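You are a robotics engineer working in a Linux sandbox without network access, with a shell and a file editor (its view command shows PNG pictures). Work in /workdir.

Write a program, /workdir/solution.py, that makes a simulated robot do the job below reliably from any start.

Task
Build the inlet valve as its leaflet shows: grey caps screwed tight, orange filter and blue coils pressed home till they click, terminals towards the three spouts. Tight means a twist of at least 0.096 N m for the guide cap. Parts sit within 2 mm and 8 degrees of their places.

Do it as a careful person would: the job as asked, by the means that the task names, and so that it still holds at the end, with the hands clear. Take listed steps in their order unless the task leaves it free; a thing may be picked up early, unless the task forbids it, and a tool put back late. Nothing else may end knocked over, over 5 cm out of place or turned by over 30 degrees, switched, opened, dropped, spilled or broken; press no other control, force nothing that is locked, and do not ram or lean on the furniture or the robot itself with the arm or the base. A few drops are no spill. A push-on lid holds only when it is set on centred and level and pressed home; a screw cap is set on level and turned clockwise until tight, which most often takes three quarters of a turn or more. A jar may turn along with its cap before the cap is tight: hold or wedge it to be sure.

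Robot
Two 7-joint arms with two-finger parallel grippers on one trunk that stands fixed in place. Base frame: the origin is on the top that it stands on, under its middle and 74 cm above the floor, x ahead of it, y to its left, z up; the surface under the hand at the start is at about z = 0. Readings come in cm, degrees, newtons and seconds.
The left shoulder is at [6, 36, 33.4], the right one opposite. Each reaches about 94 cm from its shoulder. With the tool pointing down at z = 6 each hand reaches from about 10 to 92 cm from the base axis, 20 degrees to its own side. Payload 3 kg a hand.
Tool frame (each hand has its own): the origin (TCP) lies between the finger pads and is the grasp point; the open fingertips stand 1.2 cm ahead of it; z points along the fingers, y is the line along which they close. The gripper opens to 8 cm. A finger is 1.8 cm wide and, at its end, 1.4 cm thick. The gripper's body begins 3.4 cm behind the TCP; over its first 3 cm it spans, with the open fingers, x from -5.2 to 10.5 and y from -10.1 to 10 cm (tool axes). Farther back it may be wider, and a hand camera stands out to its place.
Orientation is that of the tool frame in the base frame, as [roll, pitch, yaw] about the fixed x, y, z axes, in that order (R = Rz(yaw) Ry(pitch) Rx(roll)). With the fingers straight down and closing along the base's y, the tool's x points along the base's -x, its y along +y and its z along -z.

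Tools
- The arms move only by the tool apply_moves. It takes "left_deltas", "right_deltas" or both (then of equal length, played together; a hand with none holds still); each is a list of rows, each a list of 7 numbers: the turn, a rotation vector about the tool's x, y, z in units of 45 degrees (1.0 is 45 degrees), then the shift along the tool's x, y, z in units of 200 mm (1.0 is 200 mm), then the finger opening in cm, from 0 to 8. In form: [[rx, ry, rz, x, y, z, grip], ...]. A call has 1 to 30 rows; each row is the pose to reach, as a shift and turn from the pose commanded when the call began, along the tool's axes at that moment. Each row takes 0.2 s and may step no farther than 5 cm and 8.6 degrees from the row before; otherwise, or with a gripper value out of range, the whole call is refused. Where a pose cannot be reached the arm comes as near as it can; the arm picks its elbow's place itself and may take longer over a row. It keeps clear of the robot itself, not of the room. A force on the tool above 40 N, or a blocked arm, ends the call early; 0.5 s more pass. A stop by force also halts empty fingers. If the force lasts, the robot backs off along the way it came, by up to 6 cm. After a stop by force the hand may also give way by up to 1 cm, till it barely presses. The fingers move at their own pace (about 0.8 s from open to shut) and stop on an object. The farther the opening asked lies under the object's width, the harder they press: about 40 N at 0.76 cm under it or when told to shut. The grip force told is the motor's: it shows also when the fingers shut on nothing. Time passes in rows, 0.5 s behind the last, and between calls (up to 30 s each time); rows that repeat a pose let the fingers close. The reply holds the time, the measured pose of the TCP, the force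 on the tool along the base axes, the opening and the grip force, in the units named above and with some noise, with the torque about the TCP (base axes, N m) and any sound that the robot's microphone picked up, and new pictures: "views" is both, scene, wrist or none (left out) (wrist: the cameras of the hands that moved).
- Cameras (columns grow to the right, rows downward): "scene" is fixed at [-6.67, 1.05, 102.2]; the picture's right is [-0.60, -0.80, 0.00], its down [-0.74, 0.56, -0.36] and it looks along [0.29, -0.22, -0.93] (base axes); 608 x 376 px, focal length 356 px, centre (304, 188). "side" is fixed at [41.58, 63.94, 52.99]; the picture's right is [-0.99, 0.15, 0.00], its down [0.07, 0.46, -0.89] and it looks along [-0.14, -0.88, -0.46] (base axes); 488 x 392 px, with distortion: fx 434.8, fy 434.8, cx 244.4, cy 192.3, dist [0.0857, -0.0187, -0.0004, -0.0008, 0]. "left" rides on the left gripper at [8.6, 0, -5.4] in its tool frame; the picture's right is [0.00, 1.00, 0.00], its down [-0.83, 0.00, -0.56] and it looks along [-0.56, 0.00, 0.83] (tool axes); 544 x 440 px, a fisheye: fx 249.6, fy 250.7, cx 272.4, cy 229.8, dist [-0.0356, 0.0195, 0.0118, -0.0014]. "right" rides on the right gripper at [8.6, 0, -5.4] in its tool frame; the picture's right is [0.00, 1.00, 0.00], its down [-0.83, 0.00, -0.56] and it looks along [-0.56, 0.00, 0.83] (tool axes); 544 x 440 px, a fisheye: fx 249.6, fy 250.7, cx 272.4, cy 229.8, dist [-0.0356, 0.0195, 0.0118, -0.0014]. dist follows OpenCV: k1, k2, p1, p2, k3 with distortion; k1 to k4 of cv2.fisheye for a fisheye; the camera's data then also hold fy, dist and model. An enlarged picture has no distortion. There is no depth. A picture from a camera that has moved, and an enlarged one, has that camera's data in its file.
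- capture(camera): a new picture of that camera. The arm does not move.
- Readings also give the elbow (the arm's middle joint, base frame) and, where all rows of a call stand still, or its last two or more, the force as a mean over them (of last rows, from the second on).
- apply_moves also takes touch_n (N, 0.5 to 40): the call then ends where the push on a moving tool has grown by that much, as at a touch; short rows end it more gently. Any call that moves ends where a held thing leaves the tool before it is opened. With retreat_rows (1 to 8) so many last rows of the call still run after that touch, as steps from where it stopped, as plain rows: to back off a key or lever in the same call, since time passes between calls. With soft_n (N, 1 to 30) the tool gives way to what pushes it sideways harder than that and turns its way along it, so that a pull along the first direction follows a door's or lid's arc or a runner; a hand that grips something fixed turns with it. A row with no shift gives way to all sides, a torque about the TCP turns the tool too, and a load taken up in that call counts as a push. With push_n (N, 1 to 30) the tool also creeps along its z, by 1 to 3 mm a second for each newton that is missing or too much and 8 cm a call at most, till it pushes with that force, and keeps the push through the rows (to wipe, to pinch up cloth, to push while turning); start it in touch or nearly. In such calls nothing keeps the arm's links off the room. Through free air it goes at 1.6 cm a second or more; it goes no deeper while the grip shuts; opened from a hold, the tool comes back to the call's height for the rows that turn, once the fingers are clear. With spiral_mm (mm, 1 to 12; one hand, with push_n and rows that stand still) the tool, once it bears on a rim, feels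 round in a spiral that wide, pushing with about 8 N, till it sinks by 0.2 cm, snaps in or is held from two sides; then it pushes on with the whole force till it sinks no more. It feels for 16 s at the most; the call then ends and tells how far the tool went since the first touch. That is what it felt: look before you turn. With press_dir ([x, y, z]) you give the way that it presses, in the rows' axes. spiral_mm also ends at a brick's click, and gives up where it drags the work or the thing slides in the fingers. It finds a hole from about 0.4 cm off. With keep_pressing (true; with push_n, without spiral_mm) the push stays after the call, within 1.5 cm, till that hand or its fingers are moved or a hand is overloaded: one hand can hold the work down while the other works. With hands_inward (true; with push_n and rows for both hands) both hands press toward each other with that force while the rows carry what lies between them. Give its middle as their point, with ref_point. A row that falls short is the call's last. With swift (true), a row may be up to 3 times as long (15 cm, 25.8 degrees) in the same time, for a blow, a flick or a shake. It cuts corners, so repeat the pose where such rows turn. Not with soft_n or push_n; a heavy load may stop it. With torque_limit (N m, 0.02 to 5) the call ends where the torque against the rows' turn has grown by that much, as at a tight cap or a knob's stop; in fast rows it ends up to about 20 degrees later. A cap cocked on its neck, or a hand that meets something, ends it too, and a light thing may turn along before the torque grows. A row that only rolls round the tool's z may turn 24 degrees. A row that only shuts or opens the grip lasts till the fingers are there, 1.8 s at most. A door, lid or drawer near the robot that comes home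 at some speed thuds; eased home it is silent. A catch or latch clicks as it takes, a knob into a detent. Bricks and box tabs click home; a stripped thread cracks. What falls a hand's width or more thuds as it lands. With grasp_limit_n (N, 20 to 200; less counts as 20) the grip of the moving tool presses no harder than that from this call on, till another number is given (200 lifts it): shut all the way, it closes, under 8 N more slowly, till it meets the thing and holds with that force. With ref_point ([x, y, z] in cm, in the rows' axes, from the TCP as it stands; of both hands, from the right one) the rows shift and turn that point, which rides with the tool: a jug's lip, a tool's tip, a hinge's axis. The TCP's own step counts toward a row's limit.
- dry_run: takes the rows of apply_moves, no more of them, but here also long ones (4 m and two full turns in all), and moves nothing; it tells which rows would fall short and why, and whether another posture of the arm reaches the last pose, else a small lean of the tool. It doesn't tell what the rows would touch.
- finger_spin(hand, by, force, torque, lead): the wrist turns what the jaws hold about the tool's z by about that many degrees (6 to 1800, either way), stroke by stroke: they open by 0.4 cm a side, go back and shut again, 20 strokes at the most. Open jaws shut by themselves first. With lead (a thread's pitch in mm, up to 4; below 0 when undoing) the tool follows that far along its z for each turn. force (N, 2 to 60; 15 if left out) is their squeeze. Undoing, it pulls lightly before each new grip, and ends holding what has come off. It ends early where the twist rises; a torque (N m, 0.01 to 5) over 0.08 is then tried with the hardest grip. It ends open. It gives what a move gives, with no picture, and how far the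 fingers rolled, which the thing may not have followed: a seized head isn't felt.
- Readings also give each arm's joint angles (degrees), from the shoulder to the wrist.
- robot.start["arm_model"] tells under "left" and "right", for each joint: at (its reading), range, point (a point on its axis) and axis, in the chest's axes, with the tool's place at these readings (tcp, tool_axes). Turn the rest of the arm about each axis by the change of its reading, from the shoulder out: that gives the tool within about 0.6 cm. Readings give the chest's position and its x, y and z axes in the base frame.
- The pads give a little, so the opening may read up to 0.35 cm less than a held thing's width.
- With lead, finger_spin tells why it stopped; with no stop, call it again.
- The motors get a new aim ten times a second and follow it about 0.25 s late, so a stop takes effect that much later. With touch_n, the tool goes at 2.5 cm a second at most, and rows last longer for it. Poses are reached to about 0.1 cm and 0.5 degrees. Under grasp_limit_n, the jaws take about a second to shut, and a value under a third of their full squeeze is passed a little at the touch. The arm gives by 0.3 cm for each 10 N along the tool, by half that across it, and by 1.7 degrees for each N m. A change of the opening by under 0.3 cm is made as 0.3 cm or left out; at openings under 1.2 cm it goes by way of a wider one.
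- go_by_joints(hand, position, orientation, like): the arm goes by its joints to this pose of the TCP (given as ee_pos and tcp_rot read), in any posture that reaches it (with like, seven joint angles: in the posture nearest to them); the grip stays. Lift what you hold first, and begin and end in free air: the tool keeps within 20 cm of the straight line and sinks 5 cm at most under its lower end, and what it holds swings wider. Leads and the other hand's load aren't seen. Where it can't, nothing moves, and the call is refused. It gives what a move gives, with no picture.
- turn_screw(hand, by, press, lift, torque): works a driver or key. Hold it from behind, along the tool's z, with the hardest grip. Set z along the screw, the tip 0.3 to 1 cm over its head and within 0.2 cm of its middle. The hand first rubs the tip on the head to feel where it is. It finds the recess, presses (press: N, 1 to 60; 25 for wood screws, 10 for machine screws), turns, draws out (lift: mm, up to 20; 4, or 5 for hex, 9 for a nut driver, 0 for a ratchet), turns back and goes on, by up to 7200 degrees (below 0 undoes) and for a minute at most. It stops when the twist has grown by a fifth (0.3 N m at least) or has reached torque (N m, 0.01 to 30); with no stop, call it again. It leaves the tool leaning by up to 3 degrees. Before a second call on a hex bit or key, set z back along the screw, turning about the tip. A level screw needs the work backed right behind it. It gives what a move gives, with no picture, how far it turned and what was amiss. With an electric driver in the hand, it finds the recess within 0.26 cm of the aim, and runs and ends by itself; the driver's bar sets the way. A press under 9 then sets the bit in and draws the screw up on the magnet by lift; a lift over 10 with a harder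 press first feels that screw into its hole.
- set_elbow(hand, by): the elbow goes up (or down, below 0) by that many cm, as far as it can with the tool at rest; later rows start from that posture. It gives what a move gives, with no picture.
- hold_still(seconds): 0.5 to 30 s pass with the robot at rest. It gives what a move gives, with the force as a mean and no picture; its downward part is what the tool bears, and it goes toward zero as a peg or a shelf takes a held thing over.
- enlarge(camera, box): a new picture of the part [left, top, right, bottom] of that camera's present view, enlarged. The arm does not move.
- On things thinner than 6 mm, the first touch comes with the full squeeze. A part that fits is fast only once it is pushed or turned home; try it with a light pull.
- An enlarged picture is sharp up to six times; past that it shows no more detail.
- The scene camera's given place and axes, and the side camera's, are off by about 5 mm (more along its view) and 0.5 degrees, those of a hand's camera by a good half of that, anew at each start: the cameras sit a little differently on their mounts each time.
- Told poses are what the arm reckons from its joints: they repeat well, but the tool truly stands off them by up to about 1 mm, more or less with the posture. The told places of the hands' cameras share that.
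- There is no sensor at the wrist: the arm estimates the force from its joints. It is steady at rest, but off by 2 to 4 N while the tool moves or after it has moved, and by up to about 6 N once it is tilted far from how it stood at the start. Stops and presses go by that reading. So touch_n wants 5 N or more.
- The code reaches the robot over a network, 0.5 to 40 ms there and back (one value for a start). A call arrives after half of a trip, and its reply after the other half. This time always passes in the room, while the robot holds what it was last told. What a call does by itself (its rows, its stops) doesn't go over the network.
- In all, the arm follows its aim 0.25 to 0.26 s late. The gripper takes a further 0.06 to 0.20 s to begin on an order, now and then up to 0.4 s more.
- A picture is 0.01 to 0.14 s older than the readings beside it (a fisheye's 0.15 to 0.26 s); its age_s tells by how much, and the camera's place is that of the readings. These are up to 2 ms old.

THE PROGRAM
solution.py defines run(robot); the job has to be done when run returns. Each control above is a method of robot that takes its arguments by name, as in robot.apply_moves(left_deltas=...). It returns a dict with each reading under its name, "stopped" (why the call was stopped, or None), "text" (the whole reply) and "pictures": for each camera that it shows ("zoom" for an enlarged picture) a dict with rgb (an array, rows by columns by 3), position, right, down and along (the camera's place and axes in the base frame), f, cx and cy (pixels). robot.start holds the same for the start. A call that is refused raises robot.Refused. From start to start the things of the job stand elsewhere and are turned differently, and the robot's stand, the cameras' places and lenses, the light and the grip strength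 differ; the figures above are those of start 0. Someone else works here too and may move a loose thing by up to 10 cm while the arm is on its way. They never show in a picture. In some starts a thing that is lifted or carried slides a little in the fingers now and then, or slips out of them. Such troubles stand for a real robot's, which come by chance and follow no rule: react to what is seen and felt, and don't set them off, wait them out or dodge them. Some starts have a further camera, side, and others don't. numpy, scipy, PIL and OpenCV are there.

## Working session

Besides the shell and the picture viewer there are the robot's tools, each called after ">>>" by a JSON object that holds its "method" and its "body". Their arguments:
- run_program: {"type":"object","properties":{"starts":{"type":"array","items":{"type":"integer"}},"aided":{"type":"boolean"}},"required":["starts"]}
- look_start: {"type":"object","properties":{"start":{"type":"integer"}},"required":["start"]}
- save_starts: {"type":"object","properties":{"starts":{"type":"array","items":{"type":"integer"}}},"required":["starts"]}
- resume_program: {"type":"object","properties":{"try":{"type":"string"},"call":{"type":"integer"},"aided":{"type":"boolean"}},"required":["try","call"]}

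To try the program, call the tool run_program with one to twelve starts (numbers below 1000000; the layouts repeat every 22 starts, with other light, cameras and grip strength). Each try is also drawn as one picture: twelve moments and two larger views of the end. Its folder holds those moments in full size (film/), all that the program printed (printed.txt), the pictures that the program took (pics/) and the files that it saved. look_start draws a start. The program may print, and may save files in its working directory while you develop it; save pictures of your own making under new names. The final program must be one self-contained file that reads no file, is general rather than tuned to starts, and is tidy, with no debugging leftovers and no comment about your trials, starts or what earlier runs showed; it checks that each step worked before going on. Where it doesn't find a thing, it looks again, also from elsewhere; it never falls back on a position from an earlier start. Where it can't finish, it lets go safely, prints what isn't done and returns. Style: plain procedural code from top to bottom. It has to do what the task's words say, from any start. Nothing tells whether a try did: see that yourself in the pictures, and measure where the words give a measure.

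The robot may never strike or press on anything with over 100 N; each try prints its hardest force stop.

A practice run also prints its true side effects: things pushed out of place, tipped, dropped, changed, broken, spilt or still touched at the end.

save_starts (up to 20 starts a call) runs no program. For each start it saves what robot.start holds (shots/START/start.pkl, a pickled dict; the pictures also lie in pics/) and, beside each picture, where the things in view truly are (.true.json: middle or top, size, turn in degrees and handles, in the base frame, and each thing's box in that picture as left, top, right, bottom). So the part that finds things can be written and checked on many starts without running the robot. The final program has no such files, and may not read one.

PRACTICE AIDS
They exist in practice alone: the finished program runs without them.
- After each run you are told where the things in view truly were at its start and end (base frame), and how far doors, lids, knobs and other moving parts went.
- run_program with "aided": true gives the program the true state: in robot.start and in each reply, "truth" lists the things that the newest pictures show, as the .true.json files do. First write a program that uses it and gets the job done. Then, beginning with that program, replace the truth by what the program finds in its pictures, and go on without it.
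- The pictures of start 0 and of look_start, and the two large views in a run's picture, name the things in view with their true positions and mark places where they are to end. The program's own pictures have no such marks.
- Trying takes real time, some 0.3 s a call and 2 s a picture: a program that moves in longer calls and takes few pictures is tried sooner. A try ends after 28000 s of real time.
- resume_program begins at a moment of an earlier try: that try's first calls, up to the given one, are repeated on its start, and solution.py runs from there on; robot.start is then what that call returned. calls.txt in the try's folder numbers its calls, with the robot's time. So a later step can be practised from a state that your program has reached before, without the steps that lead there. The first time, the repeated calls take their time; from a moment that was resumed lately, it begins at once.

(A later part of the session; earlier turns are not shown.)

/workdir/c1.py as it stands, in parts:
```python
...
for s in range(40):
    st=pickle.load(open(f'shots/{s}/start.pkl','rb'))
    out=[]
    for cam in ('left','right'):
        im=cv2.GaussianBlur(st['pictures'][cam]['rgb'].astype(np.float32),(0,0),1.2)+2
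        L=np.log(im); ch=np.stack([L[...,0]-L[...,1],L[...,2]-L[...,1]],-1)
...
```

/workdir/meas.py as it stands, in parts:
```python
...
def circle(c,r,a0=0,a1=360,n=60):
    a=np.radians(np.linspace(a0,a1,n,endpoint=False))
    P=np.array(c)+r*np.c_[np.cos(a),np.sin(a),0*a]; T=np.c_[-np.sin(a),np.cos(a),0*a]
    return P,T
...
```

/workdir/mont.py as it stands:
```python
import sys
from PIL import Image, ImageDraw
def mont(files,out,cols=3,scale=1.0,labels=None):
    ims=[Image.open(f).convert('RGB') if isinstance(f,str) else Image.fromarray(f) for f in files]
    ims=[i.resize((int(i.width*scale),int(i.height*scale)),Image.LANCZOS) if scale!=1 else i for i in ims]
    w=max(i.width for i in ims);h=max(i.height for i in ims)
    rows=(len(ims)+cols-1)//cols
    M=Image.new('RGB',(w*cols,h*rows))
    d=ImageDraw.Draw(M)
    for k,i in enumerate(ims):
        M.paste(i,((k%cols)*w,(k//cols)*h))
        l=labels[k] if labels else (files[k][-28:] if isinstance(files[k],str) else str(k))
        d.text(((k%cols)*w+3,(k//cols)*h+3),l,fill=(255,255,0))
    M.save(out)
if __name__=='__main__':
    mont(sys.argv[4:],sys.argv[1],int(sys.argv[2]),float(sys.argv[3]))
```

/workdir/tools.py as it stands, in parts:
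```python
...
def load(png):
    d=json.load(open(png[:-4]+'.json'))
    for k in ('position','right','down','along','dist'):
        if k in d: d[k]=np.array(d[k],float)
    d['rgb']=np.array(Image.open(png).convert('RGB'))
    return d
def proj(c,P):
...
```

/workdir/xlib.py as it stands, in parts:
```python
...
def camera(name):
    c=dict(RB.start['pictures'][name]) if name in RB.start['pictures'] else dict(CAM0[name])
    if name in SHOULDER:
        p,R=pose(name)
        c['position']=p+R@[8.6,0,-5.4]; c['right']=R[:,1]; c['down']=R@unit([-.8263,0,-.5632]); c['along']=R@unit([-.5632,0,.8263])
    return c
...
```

View /workdir/v/a.png

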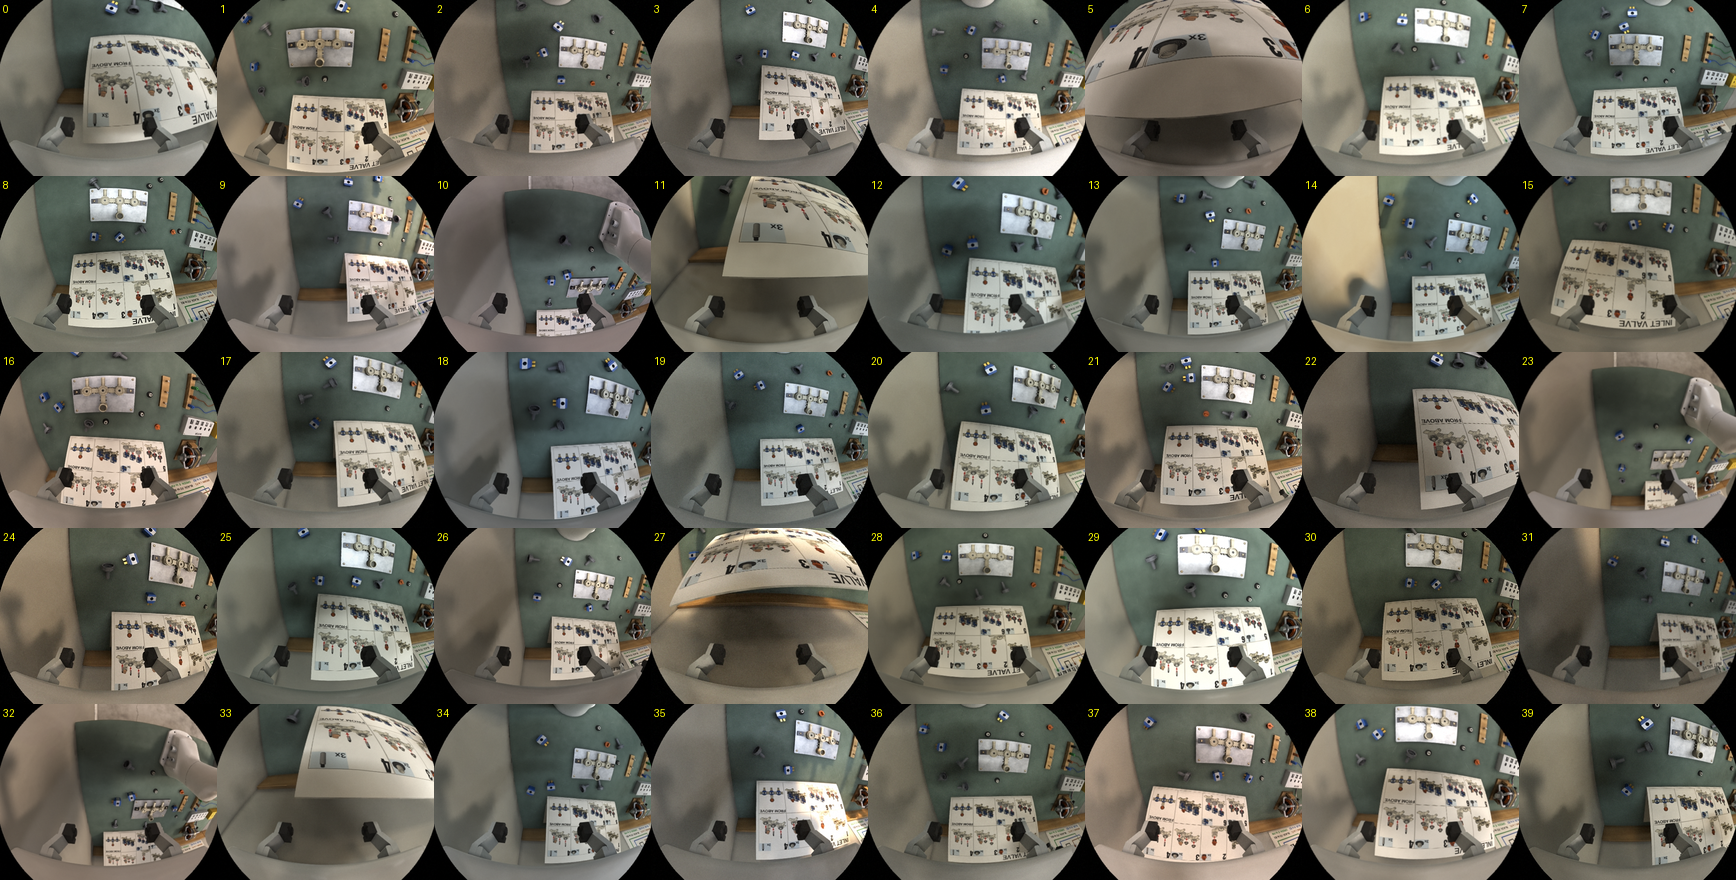

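```bash
cd /workdir; cat runs/016_start0/pics/271_zoom.json; echo; cat runs/005_start0/pics/013_left.json; echo; python3 -c "
import pickle
s=pickle.load(open('shots/0/start.pkl','rb'))
print(s.keys()); print({k:(v if k!='rgb' else v.shape) for k,v in s['pictures']['left'].items()}); print({k:(v if k!='rgb' else v.shape) for k,v in s['pictures']['side'].items()});print({k:(v if k!='rgb' else v.shape) for k,v in s['pictures']['scene'].items()})
"; ls runs/016_start0 runs/016_start0/pics | head -30
mkdir -p src; cat > src/a_geometry.py <<'EOF'
"""Builds the inlet valve: filter, diaphragms, plungers, guide caps, coils.

Lengths are in cm and angles in degrees. A pose is a 4 x 4 matrix in the base frame. A thing is a
dict with its kind and its pose; its own frame has the origin in the middle of its underside and z
along its axis. The program maps the bench with the hand cameras, finds each part, stands it up
where that is needed, carries it to the valve, feels it into place and looks at the result.
"""
import time

import cv2
import numpy as np
from numpy.linalg import inv, norm
from scipy import ndimage
from scipy.spatial.transform import Rotation

# ---------------------------------------------------------------- the robot

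HANDS = ("left", "right")
SHOULDER = {"left": np.array([6.0, 36.0, 33.4]), "right": np.array([6.0, -36.0, 33.4])}
MIRROR = {"left": -1.0, "right": 1.0}
LIMITS = np.array([[-164, 164], [-99, 99], [-164, 164], [6, 174], [-164, 164], [-33, 179], [-209, 119]], float)
LINK_OFFSET = (0, 0, 0, 8.25, -8.25, 0, 8.8)
LINK_LENGTH = (0, 0, 31.6, 0, 38.4, 0, 0)
LINK_TWIST = (0, -1, 1, 1, -1, 1, 1)
TOOL_LENGTH = 20.7
PARKED = np.array([0.0, -25.0, 0.0, 115.0, 0.0, 85.0, 0.0])

# Balls that cover an arm: link, centre in the link's frame, radius. The hand's come last.
ARM_BALLS = [
    (0, 0, -7, 0, 6), (0, 0, -3, 0, 6), (0, 0, 0, -11, 6), (0, 0, 0, -17, 6),
    (1, 0, 0, 3, 6), (1, 0, 0, 7, 6), (1, 0, -11, 0, 6), (1, 0, -17, 0, 6),
    (2, 0, 0, -5, 6), (2, 0, 0, -10, 6), (2, 8.25, 6, 0, 5.7), (2, 8.25, 2, 0, 5.7),
    (3, 0, 0, 2, 5.7), (3, 0, 0, 6, 5.7), (3, -8.25, 10, 0, 6), (3, -7, 5.5, 0, 6),
    (4, 0, 0, -22, 6), (4, 0, 5, -18, 5), (4, 0, 8, -13, 4), (4, 0, 9, -7, 4), (4, 0, 4.5, 0, 5.5),
    (4, 0, 8, 0, 5), (5, 0, 0, -0.5, 5.2), (5, 8.8, 3.5, 0, 4.8), (5, 8.8, -1.5, 0, 4.8),
    (6, 0, 0, -13.5, 4.7), (6, 0, 5.5, -12.5, 3.2), (6, 0, -5.5, -12.5, 3.2)]
HAND_BALLS = [(6, 0, y, z, 3.1) for y in (-7.5, -3.75, 0, 3.75, 7.5) for z in (-5.7, -8.2)] + [
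    (6, -3.2, 0, -7.5, 2.8), (6, 8.8, 0, -5.8, 2.2), (6, 5, 0, -8.5, 1.5),
    (6, 0, -2.5, -1, 2.2), (6, 0, 2.5, -1, 2.2)]
BALLS = np.array(ARM_BALLS + HAND_BALLS, float)
BALL_LINK = BALLS[:, 0].astype(int)
OF_HAND = np.arange(len(BALLS)) >= len(ARM_BALLS)
BALL_PAIRS = np.nonzero((BALL_LINK[None] - BALL_LINK[:, None] >= 4)
                        | (OF_HAND[None] & (np.arange(len(BALLS)) < 19)[:, None]))

# ---------------------------------------------------------------- shapes

# A solid is an upright prism: centre x, y, half sides x, y, corner radius, bore radius, foot, top, colour.
PLAIN, GREY, DARK, LIGHT, ORANGE, BLUE, WOOD, BENCH = range(8)


def drum(radius, foot, top, colour=PLAIN, bore=0.0, x=0.0, y=0.0):
    return x, y, 0, 0, radius, bore, foot, top, colour


def block(xs, ys, zs, colour=PLAIN, corner=0.0, bore=0.0):
    return (np.mean(xs), np.mean(ys), np.ptp(xs) / 2 - corner, np.ptp(ys) / 2 - corner, corner, bore,
            min(zs), max(zs), colour)


SEATS = (5.2, 0.0, -5.2)
INLET = 5.6
SHAPES = {kind: np.array(solids, float) for kind, solids in {
    "filter": [drum(0.95, 0, 1.3), drum(1.2, 1.3, 1.5, ORANGE),
               block((-0.75, 0.75), (-0.2, 0.2), (1.5, 2.8), ORANGE)],
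    "diaphragm": [drum(1.2, 0, 0.3, DARK), drum(0.6, 0.3, 1.3, LIGHT, bore=0.42)],
    "plunger": [drum(0.35, 0, 2.6), drum(0.235, 2.6, 3.2)],
    "cap": [drum(1.79, 0, 0.95, GREY, bore=1.5), drum(1.79, 0.95, 1.2, GREY), drum(1.1, 1.2, 1.8, GREY),
            drum(0.575, 1.8, 4.65, GREY)],
    "coil": [block((-0.75, 0.75), (-1.62, 1.62), (0, 2.8), LIGHT, bore=0.6),
             block((-1.4, 1.4), (-1.5, 1.5), (0.12, 2.68), BLUE, corner=0.3, bore=0.6),
             block((1.4, 1.9), (-1.1, 1.1), (1.2, 2.37), BLUE),
             block((1.9, 2.8), (0.23, 0.87), (1.76, 1.84)), block((1.9, 2.8), (-0.87, -0.23), (1.76, 1.84))],
    "rack": [block((-6, 6), (-1.6, 1.6), (0, 1.0), WOOD)],
    "valve": [block((-5.1, 8.05), (-10.9, 10.9), (0, 0.8), LIGHT, corner=0.4),
              block((-0.9, 0.9), (-8, 8), (0.8, 2.5)), block((1, INLET), (-0.75, 0.75), (0.8, 2.5)),
              drum(1.3, 0.8, 4.4, bore=1.01, x=INLET)]
    + [block((-0.9, 0.9), (8 * side, 10.6 * side), (0.8, 1.8), DARK) for side in (-1, 1)]
    + [solid for y in SEATS for solid in (
        drum(1.7, 0.8, 2.9, y=y), drum(1.45, 2.9, 3.55, bore=1.23, y=y), drum(0.4, 2.9, 3.1, DARK, y=y),
        block((-4.3, -1.5), (y - 0.62, y + 0.62), (1.3, 2.5)))],
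    "stand": [block((-9, 7.5), (-4.5, 4.5), (0, 12), corner=2)]
    + [solid for y in (-36, 36) for solid in (
        drum(7.4, 0, 4, x=6, y=y), drum(6.6, 4, 14, x=6, y=y),
        block((-10, 5), (y - 9.8, y + 9.8), (0, 3), corner=3),
        block((-9, 5), (y - 7.5, y + 7.5), (3, 12), corner=3))],
}.items()}
CAMERA_POLE = np.array([[0.0, 0.0, 10.0], [-23.0, 0.0, 85.0]])


def hand_solids(opening):
    """The gripper in its tool frame; the two fingertips come first."""
    half = opening / 2
    fingers = [block((-x, x), (side * (half + inner), side * (half + outer)), zs)
               for x, inner, outer, zs in ((0.88, 0, 1.45, (-0.55, 1.2)), (0.95, 0.75, 2.05, (-1.4, -0.55)),
                                           (1.05, 0.75, 2.65, (-3.4, -1.4))) for side in (-1, 1)]
    return np.array(fingers + [block((-2.6, 2.6), (-10.2, 10.2), (-10.3, -3.4), corner=1),
                               block((-5.2, -2.6), (-2.5, 2.5), (-10, -5)),
                               block((6.8, 10.6), (-1.5, 1.5), (-7.8, -3.8)),
                               block((2.6, 6.8), (-0.6, 0.6), (-10.3, -6))])


# ---------------------------------------------------------------- what is known at present

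X, Y, Z = np.eye(3)
robot = None
now = {}  # the latest readings
asked = {}  # the opening asked of each hand
held = {}  # the part that a hand holds, with its pose in the tool frame
mount = {}  # how far each hand's camera sits off its told place
things = []  # the valve, the rack and the parts that lie about or are fitted
bench = {}  # the wall, and the distance to whatever else stands on the bench


class Trouble(Exception):
    """A step that did not work out and may be tried again."""


# ---------------------------------------------------------------- geometry

def dot(a, b):
    return (a * b).sum(-1)


def unit(v):
    return v / (norm(v, axis=-1, keepdims=True) + 1e-12)


def angle_between(a, b):
    return np.degrees(np.arccos(np.clip(dot(unit(a), unit(b)), -1, 1)))


def pose(place=(0, 0, 0), axes=np.eye(3)):
    result = np.eye(4)
    result[:3, :3], result[:3, 3] = axes, place
    return result


def turn(axis, degrees):
    return pose(axes=Rotation.from_rotvec(axis * degrees, degrees=True).as_matrix())


def spin_of(change):
    return Rotation.from_matrix(change[:3, :3]).as_rotvec(degrees=True)


def carry(frame, points):
    return np.asarray(points) @ frame[:3, :3].T + frame[:3, 3]


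def raised(frame, height):
    return pose(height * Z) @ frame


def pointing_down(yaw, lean=0.0):
    """The tool's attitude with its camera towards yaw; a lean above zero lowers the camera."""
    return turn(Z, yaw) @ turn(X, 180) @ turn(Y, -lean)


def distances(solids, points):
    """The signed distance of each point to each solid."""
    off = points[..., None, :2] - solids[:, :2]
    out = np.abs(off) - solids[:, 2:4]
    ox, oy = out[..., 0], out[..., 1]
    side = np.hypot(np.maximum(ox, 0), np.maximum(oy, 0)) + np.minimum(np.maximum(ox, oy), 0) - solids[:, 4]
    side = np.where(solids[:, 5] > 0, np.maximum(side, solids[:, 5] - np.hypot(off[..., 0], off[..., 1])), side)
    up = np.maximum(solids[:, 6] - points[..., None, 2], points[..., None, 2] - solids[:, 7])
    return np.hypot(np.maximum(side, 0), np.maximum(up, 0)) + np.minimum(np.maximum(side, up), 0)


def edges_of(solids, spacing):
    """Points along the edges of solids, each with the edge's direction."""
    rows = []
    for x, y, hx, hy, radius, bore, foot, top, _ in solids:
        rim = []
        for r, ax, ay in ((radius, hx, hy), (bore, 0, 0)):
            count = 4 * int(np.ceil(np.pi * r / 2 / spacing))
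            for a in (np.arange(count) + 0.5) * 2 * np.pi / max(count, 1):
                c, s = np.cos(a), np.sin(a)
                rim.append((r * c + ax * np.sign(c), r * s + ay * np.sign(s), -s, c))
        for side in (-1, 1):
            rim += [(t, side * (hy + radius), 1, 0) for t in spread(-hx, hx, spacing)]
            rim += [(side * (hx + radius), t, 0, 1) for t in spread(-hy, hy, spacing)]
        rows += [(x + u, y + v, z, du, dv, 0) for u, v, du, dv in rim for z in (foot, top)]
        if radius == 0:
            rows += [(x + u, y + v, z, 0, 0, 1) for u in (-hx, hx) for v in (-hy, hy)
                     for z in spread(foot, top, spacing)]
    return np.array(rows)


def spread(low, high, spacing):
    count = int(np.ceil((high - low) / spacing))
    return low + (np.arange(count) + 0.5) * (high - low) / max(count, 1)


def corners_of(solids):
    return np.array([(x + u * (hx + 0.7 * r), y + v * (hy + 0.7 * r), z) for x, y, hx, hy, r, _, foot, top, _ in solids
                     for u in (-1, 1) for v in (-1, 1) for z in (foot, top)])


HULLS = {kind: np.vstack([edges_of(solids, 0.5)[:, :3], corners_of(solids)]) for kind, solids in SHAPES.items()}
MIDDLES = {kind: (hull.min(0) + hull.max(0)) / 2 for kind, hull in HULLS.items()}
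RADII = {kind: norm(hull - MIDDLES[kind], axis=1).max() for kind, hull in HULLS.items()}


def middle(thing):
    return carry(thing["pose"], MIDDLES[thing["kind"]])


def resting(kind, attitude, place, floor=0.0):
    """The pose of a part in this attitude that touches the floor, its middle over place."""
    centre = carry(attitude, MIDDLES[kind])
    return pose((place[0] - centre[0], place[1] - centre[1], floor - carry(attitude, HULLS[kind])[:, 2].min())) @ attitude


def tilt_of(thing):
    return angle_between(thing["pose"][:3, 2], Z)


# ---------------------------------------------------------------- kinematics

def joint_signs(hand):
    m = MIRROR[hand]
    return np.array([m, 1, m, -1, m, -1, m])


def link_frames(hand, joints):
    """Axes and origins of the seven links for each posture; the last is the tool's."""
    angles = np.radians(np.atleast_2d(joints) * joint_signs(hand) + [0, 0, 0, 0, 0, 180, 180])
    axes = np.tile(np.eye(3), (len(angles), 1, 1))
    origin = np.tile(SHOULDER[hand], (len(angles), 1))
    all_axes, origins = [], []
    for j in range(7):
        x, y, z = axes[..., 0], axes[..., 1], axes[..., 2]
        if LINK_TWIST[j]:
            y, z = LINK_TWIST[j] * z, -LINK_TWIST[j] * y
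        origin = origin + LINK_OFFSET[j] * x + LINK_LENGTH[j] * z
        c, s = np.cos(angles[:, j:j + 1]), np.sin(angles[:, j:j + 1])
        axes = np.stack([c * x + s * y, c * y - s * x, z], -1)
        all_axes.append(axes)
        origins.append(origin)
    origins[6] = origin + TOOL_LENGTH * axes[..., 2]
    return np.stack(all_axes, 1), np.stack(origins, 1)


def tool_at(hand, joints):
    axes, origins = link_frames(hand, joints)
    return pose(origins[0, 6], axes[0, 6])


def postures(hand, goal):
    """The postures that reach a pose, for all settings of the last joint in steps."""
    last = np.tile(np.arange(LIMITS[6, 0] + 2, LIMITS[6, 1], 5.0), 4)
    wrist_side = np.repeat([1, 1, -1, -1], len(last) // 4)
    shoulder_side = np.repeat([1, -1, 1, -1], len(last) // 4)
    t7 = np.radians(MIRROR[hand] * last + 180)[:, None]
    x6, y6 = np.cos(t7) * goal[:3, 0] - np.sin(t7) * goal[:3, 1], -goal[:3, 2]
    span = goal[:3, 3] + TOOL_LENGTH * y6 - LINK_OFFSET[6] * x6 - SHOULDER[hand]
    length = norm(span, axis=1)
    upper, fore = np.hypot(LINK_LENGTH[2], LINK_OFFSET[3]), np.hypot(LINK_LENGTH[4], LINK_OFFSET[3])
    upper_bend, fore_bend = np.arctan2(LINK_OFFSET[3], LINK_LENGTH[2]), np.arctan2(LINK_OFFSET[3], LINK_LENGTH[4])
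    with np.errstate(invalid="ignore"):
        t4 = np.arccos((upper ** 2 + fore ** 2 - length ** 2) / (2 * upper * fore)) - np.pi - upper_bend - fore_bend
        beta = np.arccos((fore ** 2 + length ** 2 - upper ** 2) / (2 * fore * length)) + fore_bend
        dx, dy = dot(span, x6), dot(span, y6)
        t6 = np.pi / 2 - np.arctan2(dy, dx) - wrist_side * np.arccos(length * np.cos(beta) / np.hypot(dx, dy))
    s6, c6, s4, c4 = (f(t)[:, None] for t in (t6, t4) for f in (np.sin, np.cos))
    z5, x5 = s6 * x6 + c6 * y6, c6 * x6 - s6 * y6
    x4 = -unit(span - dot(span, z5)[:, None] * z5)
    z4 = np.cross(x4, z5)
    z3, x3 = s4 * x4 + c4 * z5, c4 * x4 - s4 * z5
    angles = np.stack([np.arctan2(shoulder_side * z3[:, 1], shoulder_side * z3[:, 0]),
                       shoulder_side * np.arccos(np.clip(z3[:, 2], -1, 1)),
                       np.arctan2(-shoulder_side * z4[:, 2], -shoulder_side * x3[:, 2]), t4,
                       np.arctan2(-dot(x5, z4), dot(x5, x4)), t6 - np.pi, t7[:, 0]], 1)
    joints = (np.degrees(angles) * joint_signs(hand) + 180) % 360 - 180
    joints[:, 6] = last
    return joints[leeway(joints) > 0]


def leeway(joints):
    """How far the tightest joint is from the end of its range."""
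    return np.minimum(joints - LIMITS[:, 0], LIMITS[:, 1] - joints).min(-1)


def jacobians(hand, axes, origins):
    """How the tool moves for each joint; a radian of its turn counts as 20 cm."""
    spins = axes[..., 2] * joint_signs(hand)[:, None]
    return np.concatenate([np.cross(spins, origins[:, 6:] - origins), 20 * spins], -1)


def follow(hand, joints, goal):
    """Where postures end when the tool goes straight to a pose nearby, and how far each falls short."""
    for _ in range(5):
        axes, origins = link_frames(hand, joints)
        spin = np.cross(axes[:, 6].transpose(0, 2, 1), goal[:3, :3].T).sum(1) / 2
        short = np.hstack([goal[:3, 3] - origins[:, 6], 20 * spin])
        rates = jacobians(hand, axes, origins)
        step = rates @ np.linalg.solve(rates.transpose(0, 2, 1) @ rates + 0.5 * np.eye(6), short[..., None])
        joints = joints + np.degrees(np.clip(step[..., 0], -0.3, 0.3))
    return joints, norm(short, axis=1)


def tool(hand):
    return pose(now[hand + "_ee_pos"], Rotation.from_euler("xyz", now[hand + "_tcp_rot"], degrees=True).as_matrix())


def joints_of(hand):
    return np.array(now[hand + "_joint angles"], float)


def other(hand):
    return HANDS[1 - HANDS.index(hand)]


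EOF
cat > t1.py <<'EOF'
exec(open('src/a_geometry.py').read())
import tools,kin,pickle
T=pose([30,-10,5])@pointing_down(130,10)
for h in HANDS:
    q=postures(h,T); print(len(q),max(abs(tool_at(h,x)-T).max() for x in q))
    q2,e=follow(h,q,raised(T,5)); print(np.median(e),abs(tool_at(h,q2[10])-raised(T,5)).max(), tool_at(h,PARKED).round(1))
ims=[]
def draw(c,P,col=(255,0,0)):
    for u,v in tools.proj(c,P): 
        if abs(u)<3000 and abs(v)<3000: cv2.circle(c['rgb'],(int(u*16),int(v*16)),10,col,-1,cv2.LINE_AA,4)
import re
print(open('runs/004_start0/printed.txt').read()[:1500])
for s in (2,3,5,8):
    st=pickle.load(open(f'shots/{s}/start.pkl','rb')); now.update(st)
    for cam in ('side','scene'):
        if cam not in st['pictures']: continue
        c=dict(st['pictures'][cam]); k=2; c['rgb']=cv2.resize(c['rgb'],None,fx=k,fy=k)
        for f in ('f','fy','cx','cy'):
            if f in c: c[f]*=k
        for h in HANDS: draw(c,carry(tool(h),edges_of(hand_solids(8),.3)[:,:3]))
        draw(c,HULLS['stand'],(255,255,0)); draw(c,np.linspace(*CAMERA_POLE,60),(255,255,0))
        if cam=='side' or s==5: ims.append(c['rgb'][:,:976])
tools.mont(ims[:4],'v/a.png',2)
EOF
python3 t1.py
```

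```text
{"position": [30.96, -30.56, 15.91], "right": [0.4054, 0.9141, 0.0014], "down": [0.7536, -0.3351, 0.5655], "along": [0.5174, -0.2281, -0.8247], "f": 666.5, "cx": 271.8, "cy": -3.8, "age_s": 0.194}
{"position": [24.41, -19.0, 25.58], "right": [-0.0043, 1.0, 0.0005], "down": [0.8286, 0.0033, 0.5599], "along": [0.5599, 0.0029, -0.8286], "f": 249.6, "cx": 272.4, "cy": 229.8, "fy": 250.7, "dist": [-0.0356, 0.0195, 0.0118, -0.0014], "model": "fisheye", "age_s": 0.185}
dict_keys(['stopped', 'text', 'time_s', 'left_ee_pos', 'left_tcp_rot', 'left_force', 'left_wrist_torque', 'left_opening', 'left_gripper_force', 'left_joint angles', 'left_elbow', 'right_ee_pos', 'right_tcp_rot', 'right_force', 'right_wrist_torque', 'right_opening', 'right_gripper_force', 'right_joint angles', 'right_elbow', 'chest position', 'chest axes', 'pictures', 'arm_model'])
{'position': array([50.03, 10.27, 31.49]), 'right': array([ 0.    ,  1.    , -0.0012]), 'down': array([8.261e-01, 7.000e-04, 5.636e-01]), 'along': array([ 0.5636, -0.001 , -0.8261]), 'f': 249.6, 'cx': 272.4, 'cy': 229.8, 'fy': 250.7, 'dist': array([-0.0356,  0.0195,  0.0118, -0.0014]), 'model': 'fisheye', 'age_s': 0.192, 'rgb': (440, 544, 3)}
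{'position': array([41.58, 63.94, 52.99]), 'right': array([-0.988 ,  0.1541,  0.    ]), 'down': array([ 0.0712,  0.4563, -0.887 ]), 'along': array([-0.1367, -0.8764, -0.4618]), 'f': 434.8, 'cx': 244.4, 'cy': 192.3, 'fy': 434.8, 'dist': array([ 0.0857, -0.0187, -0.0004, -0.0008,  0.    ]), 'model': 'radial', 'age_s': 0.031, 'rgb': (392, 488, 3)}
{'position': array([ -6.67,   1.05, 102.2 ]), 'right': array([-0.6029, -0.7978,  0.    ]), 'down': array([-0.7442,  0.5623, -0.3606]), 'along': array([ 0.2877, -0.2174, -0.9327]), 'f': 356.0, 'cx': 304.0, 'cy': 188.0, 'age_s': 0.021, 'rgb': (376, 608, 3)}
runs/016_start0:
calls.txt
film
film.png
pics
printed.txt
solution.py

runs/016_start0/pics:
260_scene.json
260_scene.png
262_scene.json
262_scene.png
271_zoom.json
271_zoom.png
280_zoom.json
280_zoom.png
282_zoom.json
282_zoom.png
283_scene.json
283_scene.png
288_scene.json
288_scene.png
293_zoom.json
293_zoom.png
294_scene.json
294_scene.png
302_zoom.json
302_zoom.png
309_scene.json
54 1.5845103007450234e-12
4.522954486090694e-08 6.73594513500575e-12 [[-1.  -0.   0.1 49.1]
 [-0.   1.   0.  36. ]
 [-0.1 -0.  -1.  53.9]
 [ 0.   0.   0.   1. ]]
60 1.779909553079051e-12
2.0008458482843444e-07 9.607248330212315e-11 [[ -1.   -0.    0.1  49.1]
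 [ -0.    1.    0.  -36. ]
 [ -0.1  -0.   -1.   53.9]
 [  0.    0.    0.    1. ]]
goq left [ 32.03 -25.75  13.57 157.43   7.89  47.96  39.  ] dq [-0.73 -0.15  0.73  0.07  0.61  0.04 -0.5 ] err [-0.01  0.    0.02] t 2.0 None []
zoom side [31.99 10.   31.02] [253.01 149.26] 95.8 895.2 226.2 283.2 (392, 488, 3) [-0.14 -0.88 -0.46]
move left [31.99 10.   25.02] err [ 0.01  0.05 -0.06] [0.  0.2 0. ] q [ 47.4 -25.1  -2.6 157.6  -1.7  47.7 -43.7] F [0.6, 0.2, -0.4] T [-0.08, 0.03, 0.2] op 1.99 0.1 t 4.9 None ["left joints allow a turn about the tool's z of: [210.0, -210.0]"]
zoom side [31.99 10.   31.02] [253.01 149.26] 95.8 895.2 226.2 283.2 (392, 488, 3) [-0.14 -0.88 -0.46]
zoom side [31.99 10.   25.02] [252.62 188.86] 35.3 2410.8 198.2 214.7 (392, 488, 3) [-0.14 -0.88 -0.46]
zoom left [32.   10.05 24.96] [272.4  332.49] 73.7 695.4 271.8 -80.9 (544, 544, 3) [ 0.   -0.56 -0.83]
move left [32.   10.05 24.96] err [ 0.01 -0.1   0.03] [ 0.1  0.2 -0.1] q [ 31.4 -25.7  14.2 157.3   8.5  48.1  38.6] F [0.7, 1.0, 0.7] T [-0.1, 0.11, 0.29] op 0.0 31.3 t 8.7 None ["left joints allow a turn about the tool's z of: [300.0, -120.0]"]
zoom side [31.99 10.   25.02] [252.62 188.86] 35.3 2410.8 198.2 214.7 (392, 488, 3) [-0.14 -0.88 -0.46]
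zoom left [32.01  9.95 24.99] [272.4  332.49] 73.7 695.4 271.8 -80.9 (544, 544, 3) [ 0.56  0.   -0.83]
move left [32.01  9.95 24.99] err [ 0.    0.   -0.01] [0. 0. 0.] q [ 31.4 -25.7  14.2 157.3   8.5  48.   38.6] F [0.7, 1.0, 0.7] T [-0.1, 0.12, 0.3] op 7.99 0.2 t 11.1 None ["left joints allow a turn about the tool's z of: [300.0, -120.0]"]
mo
```

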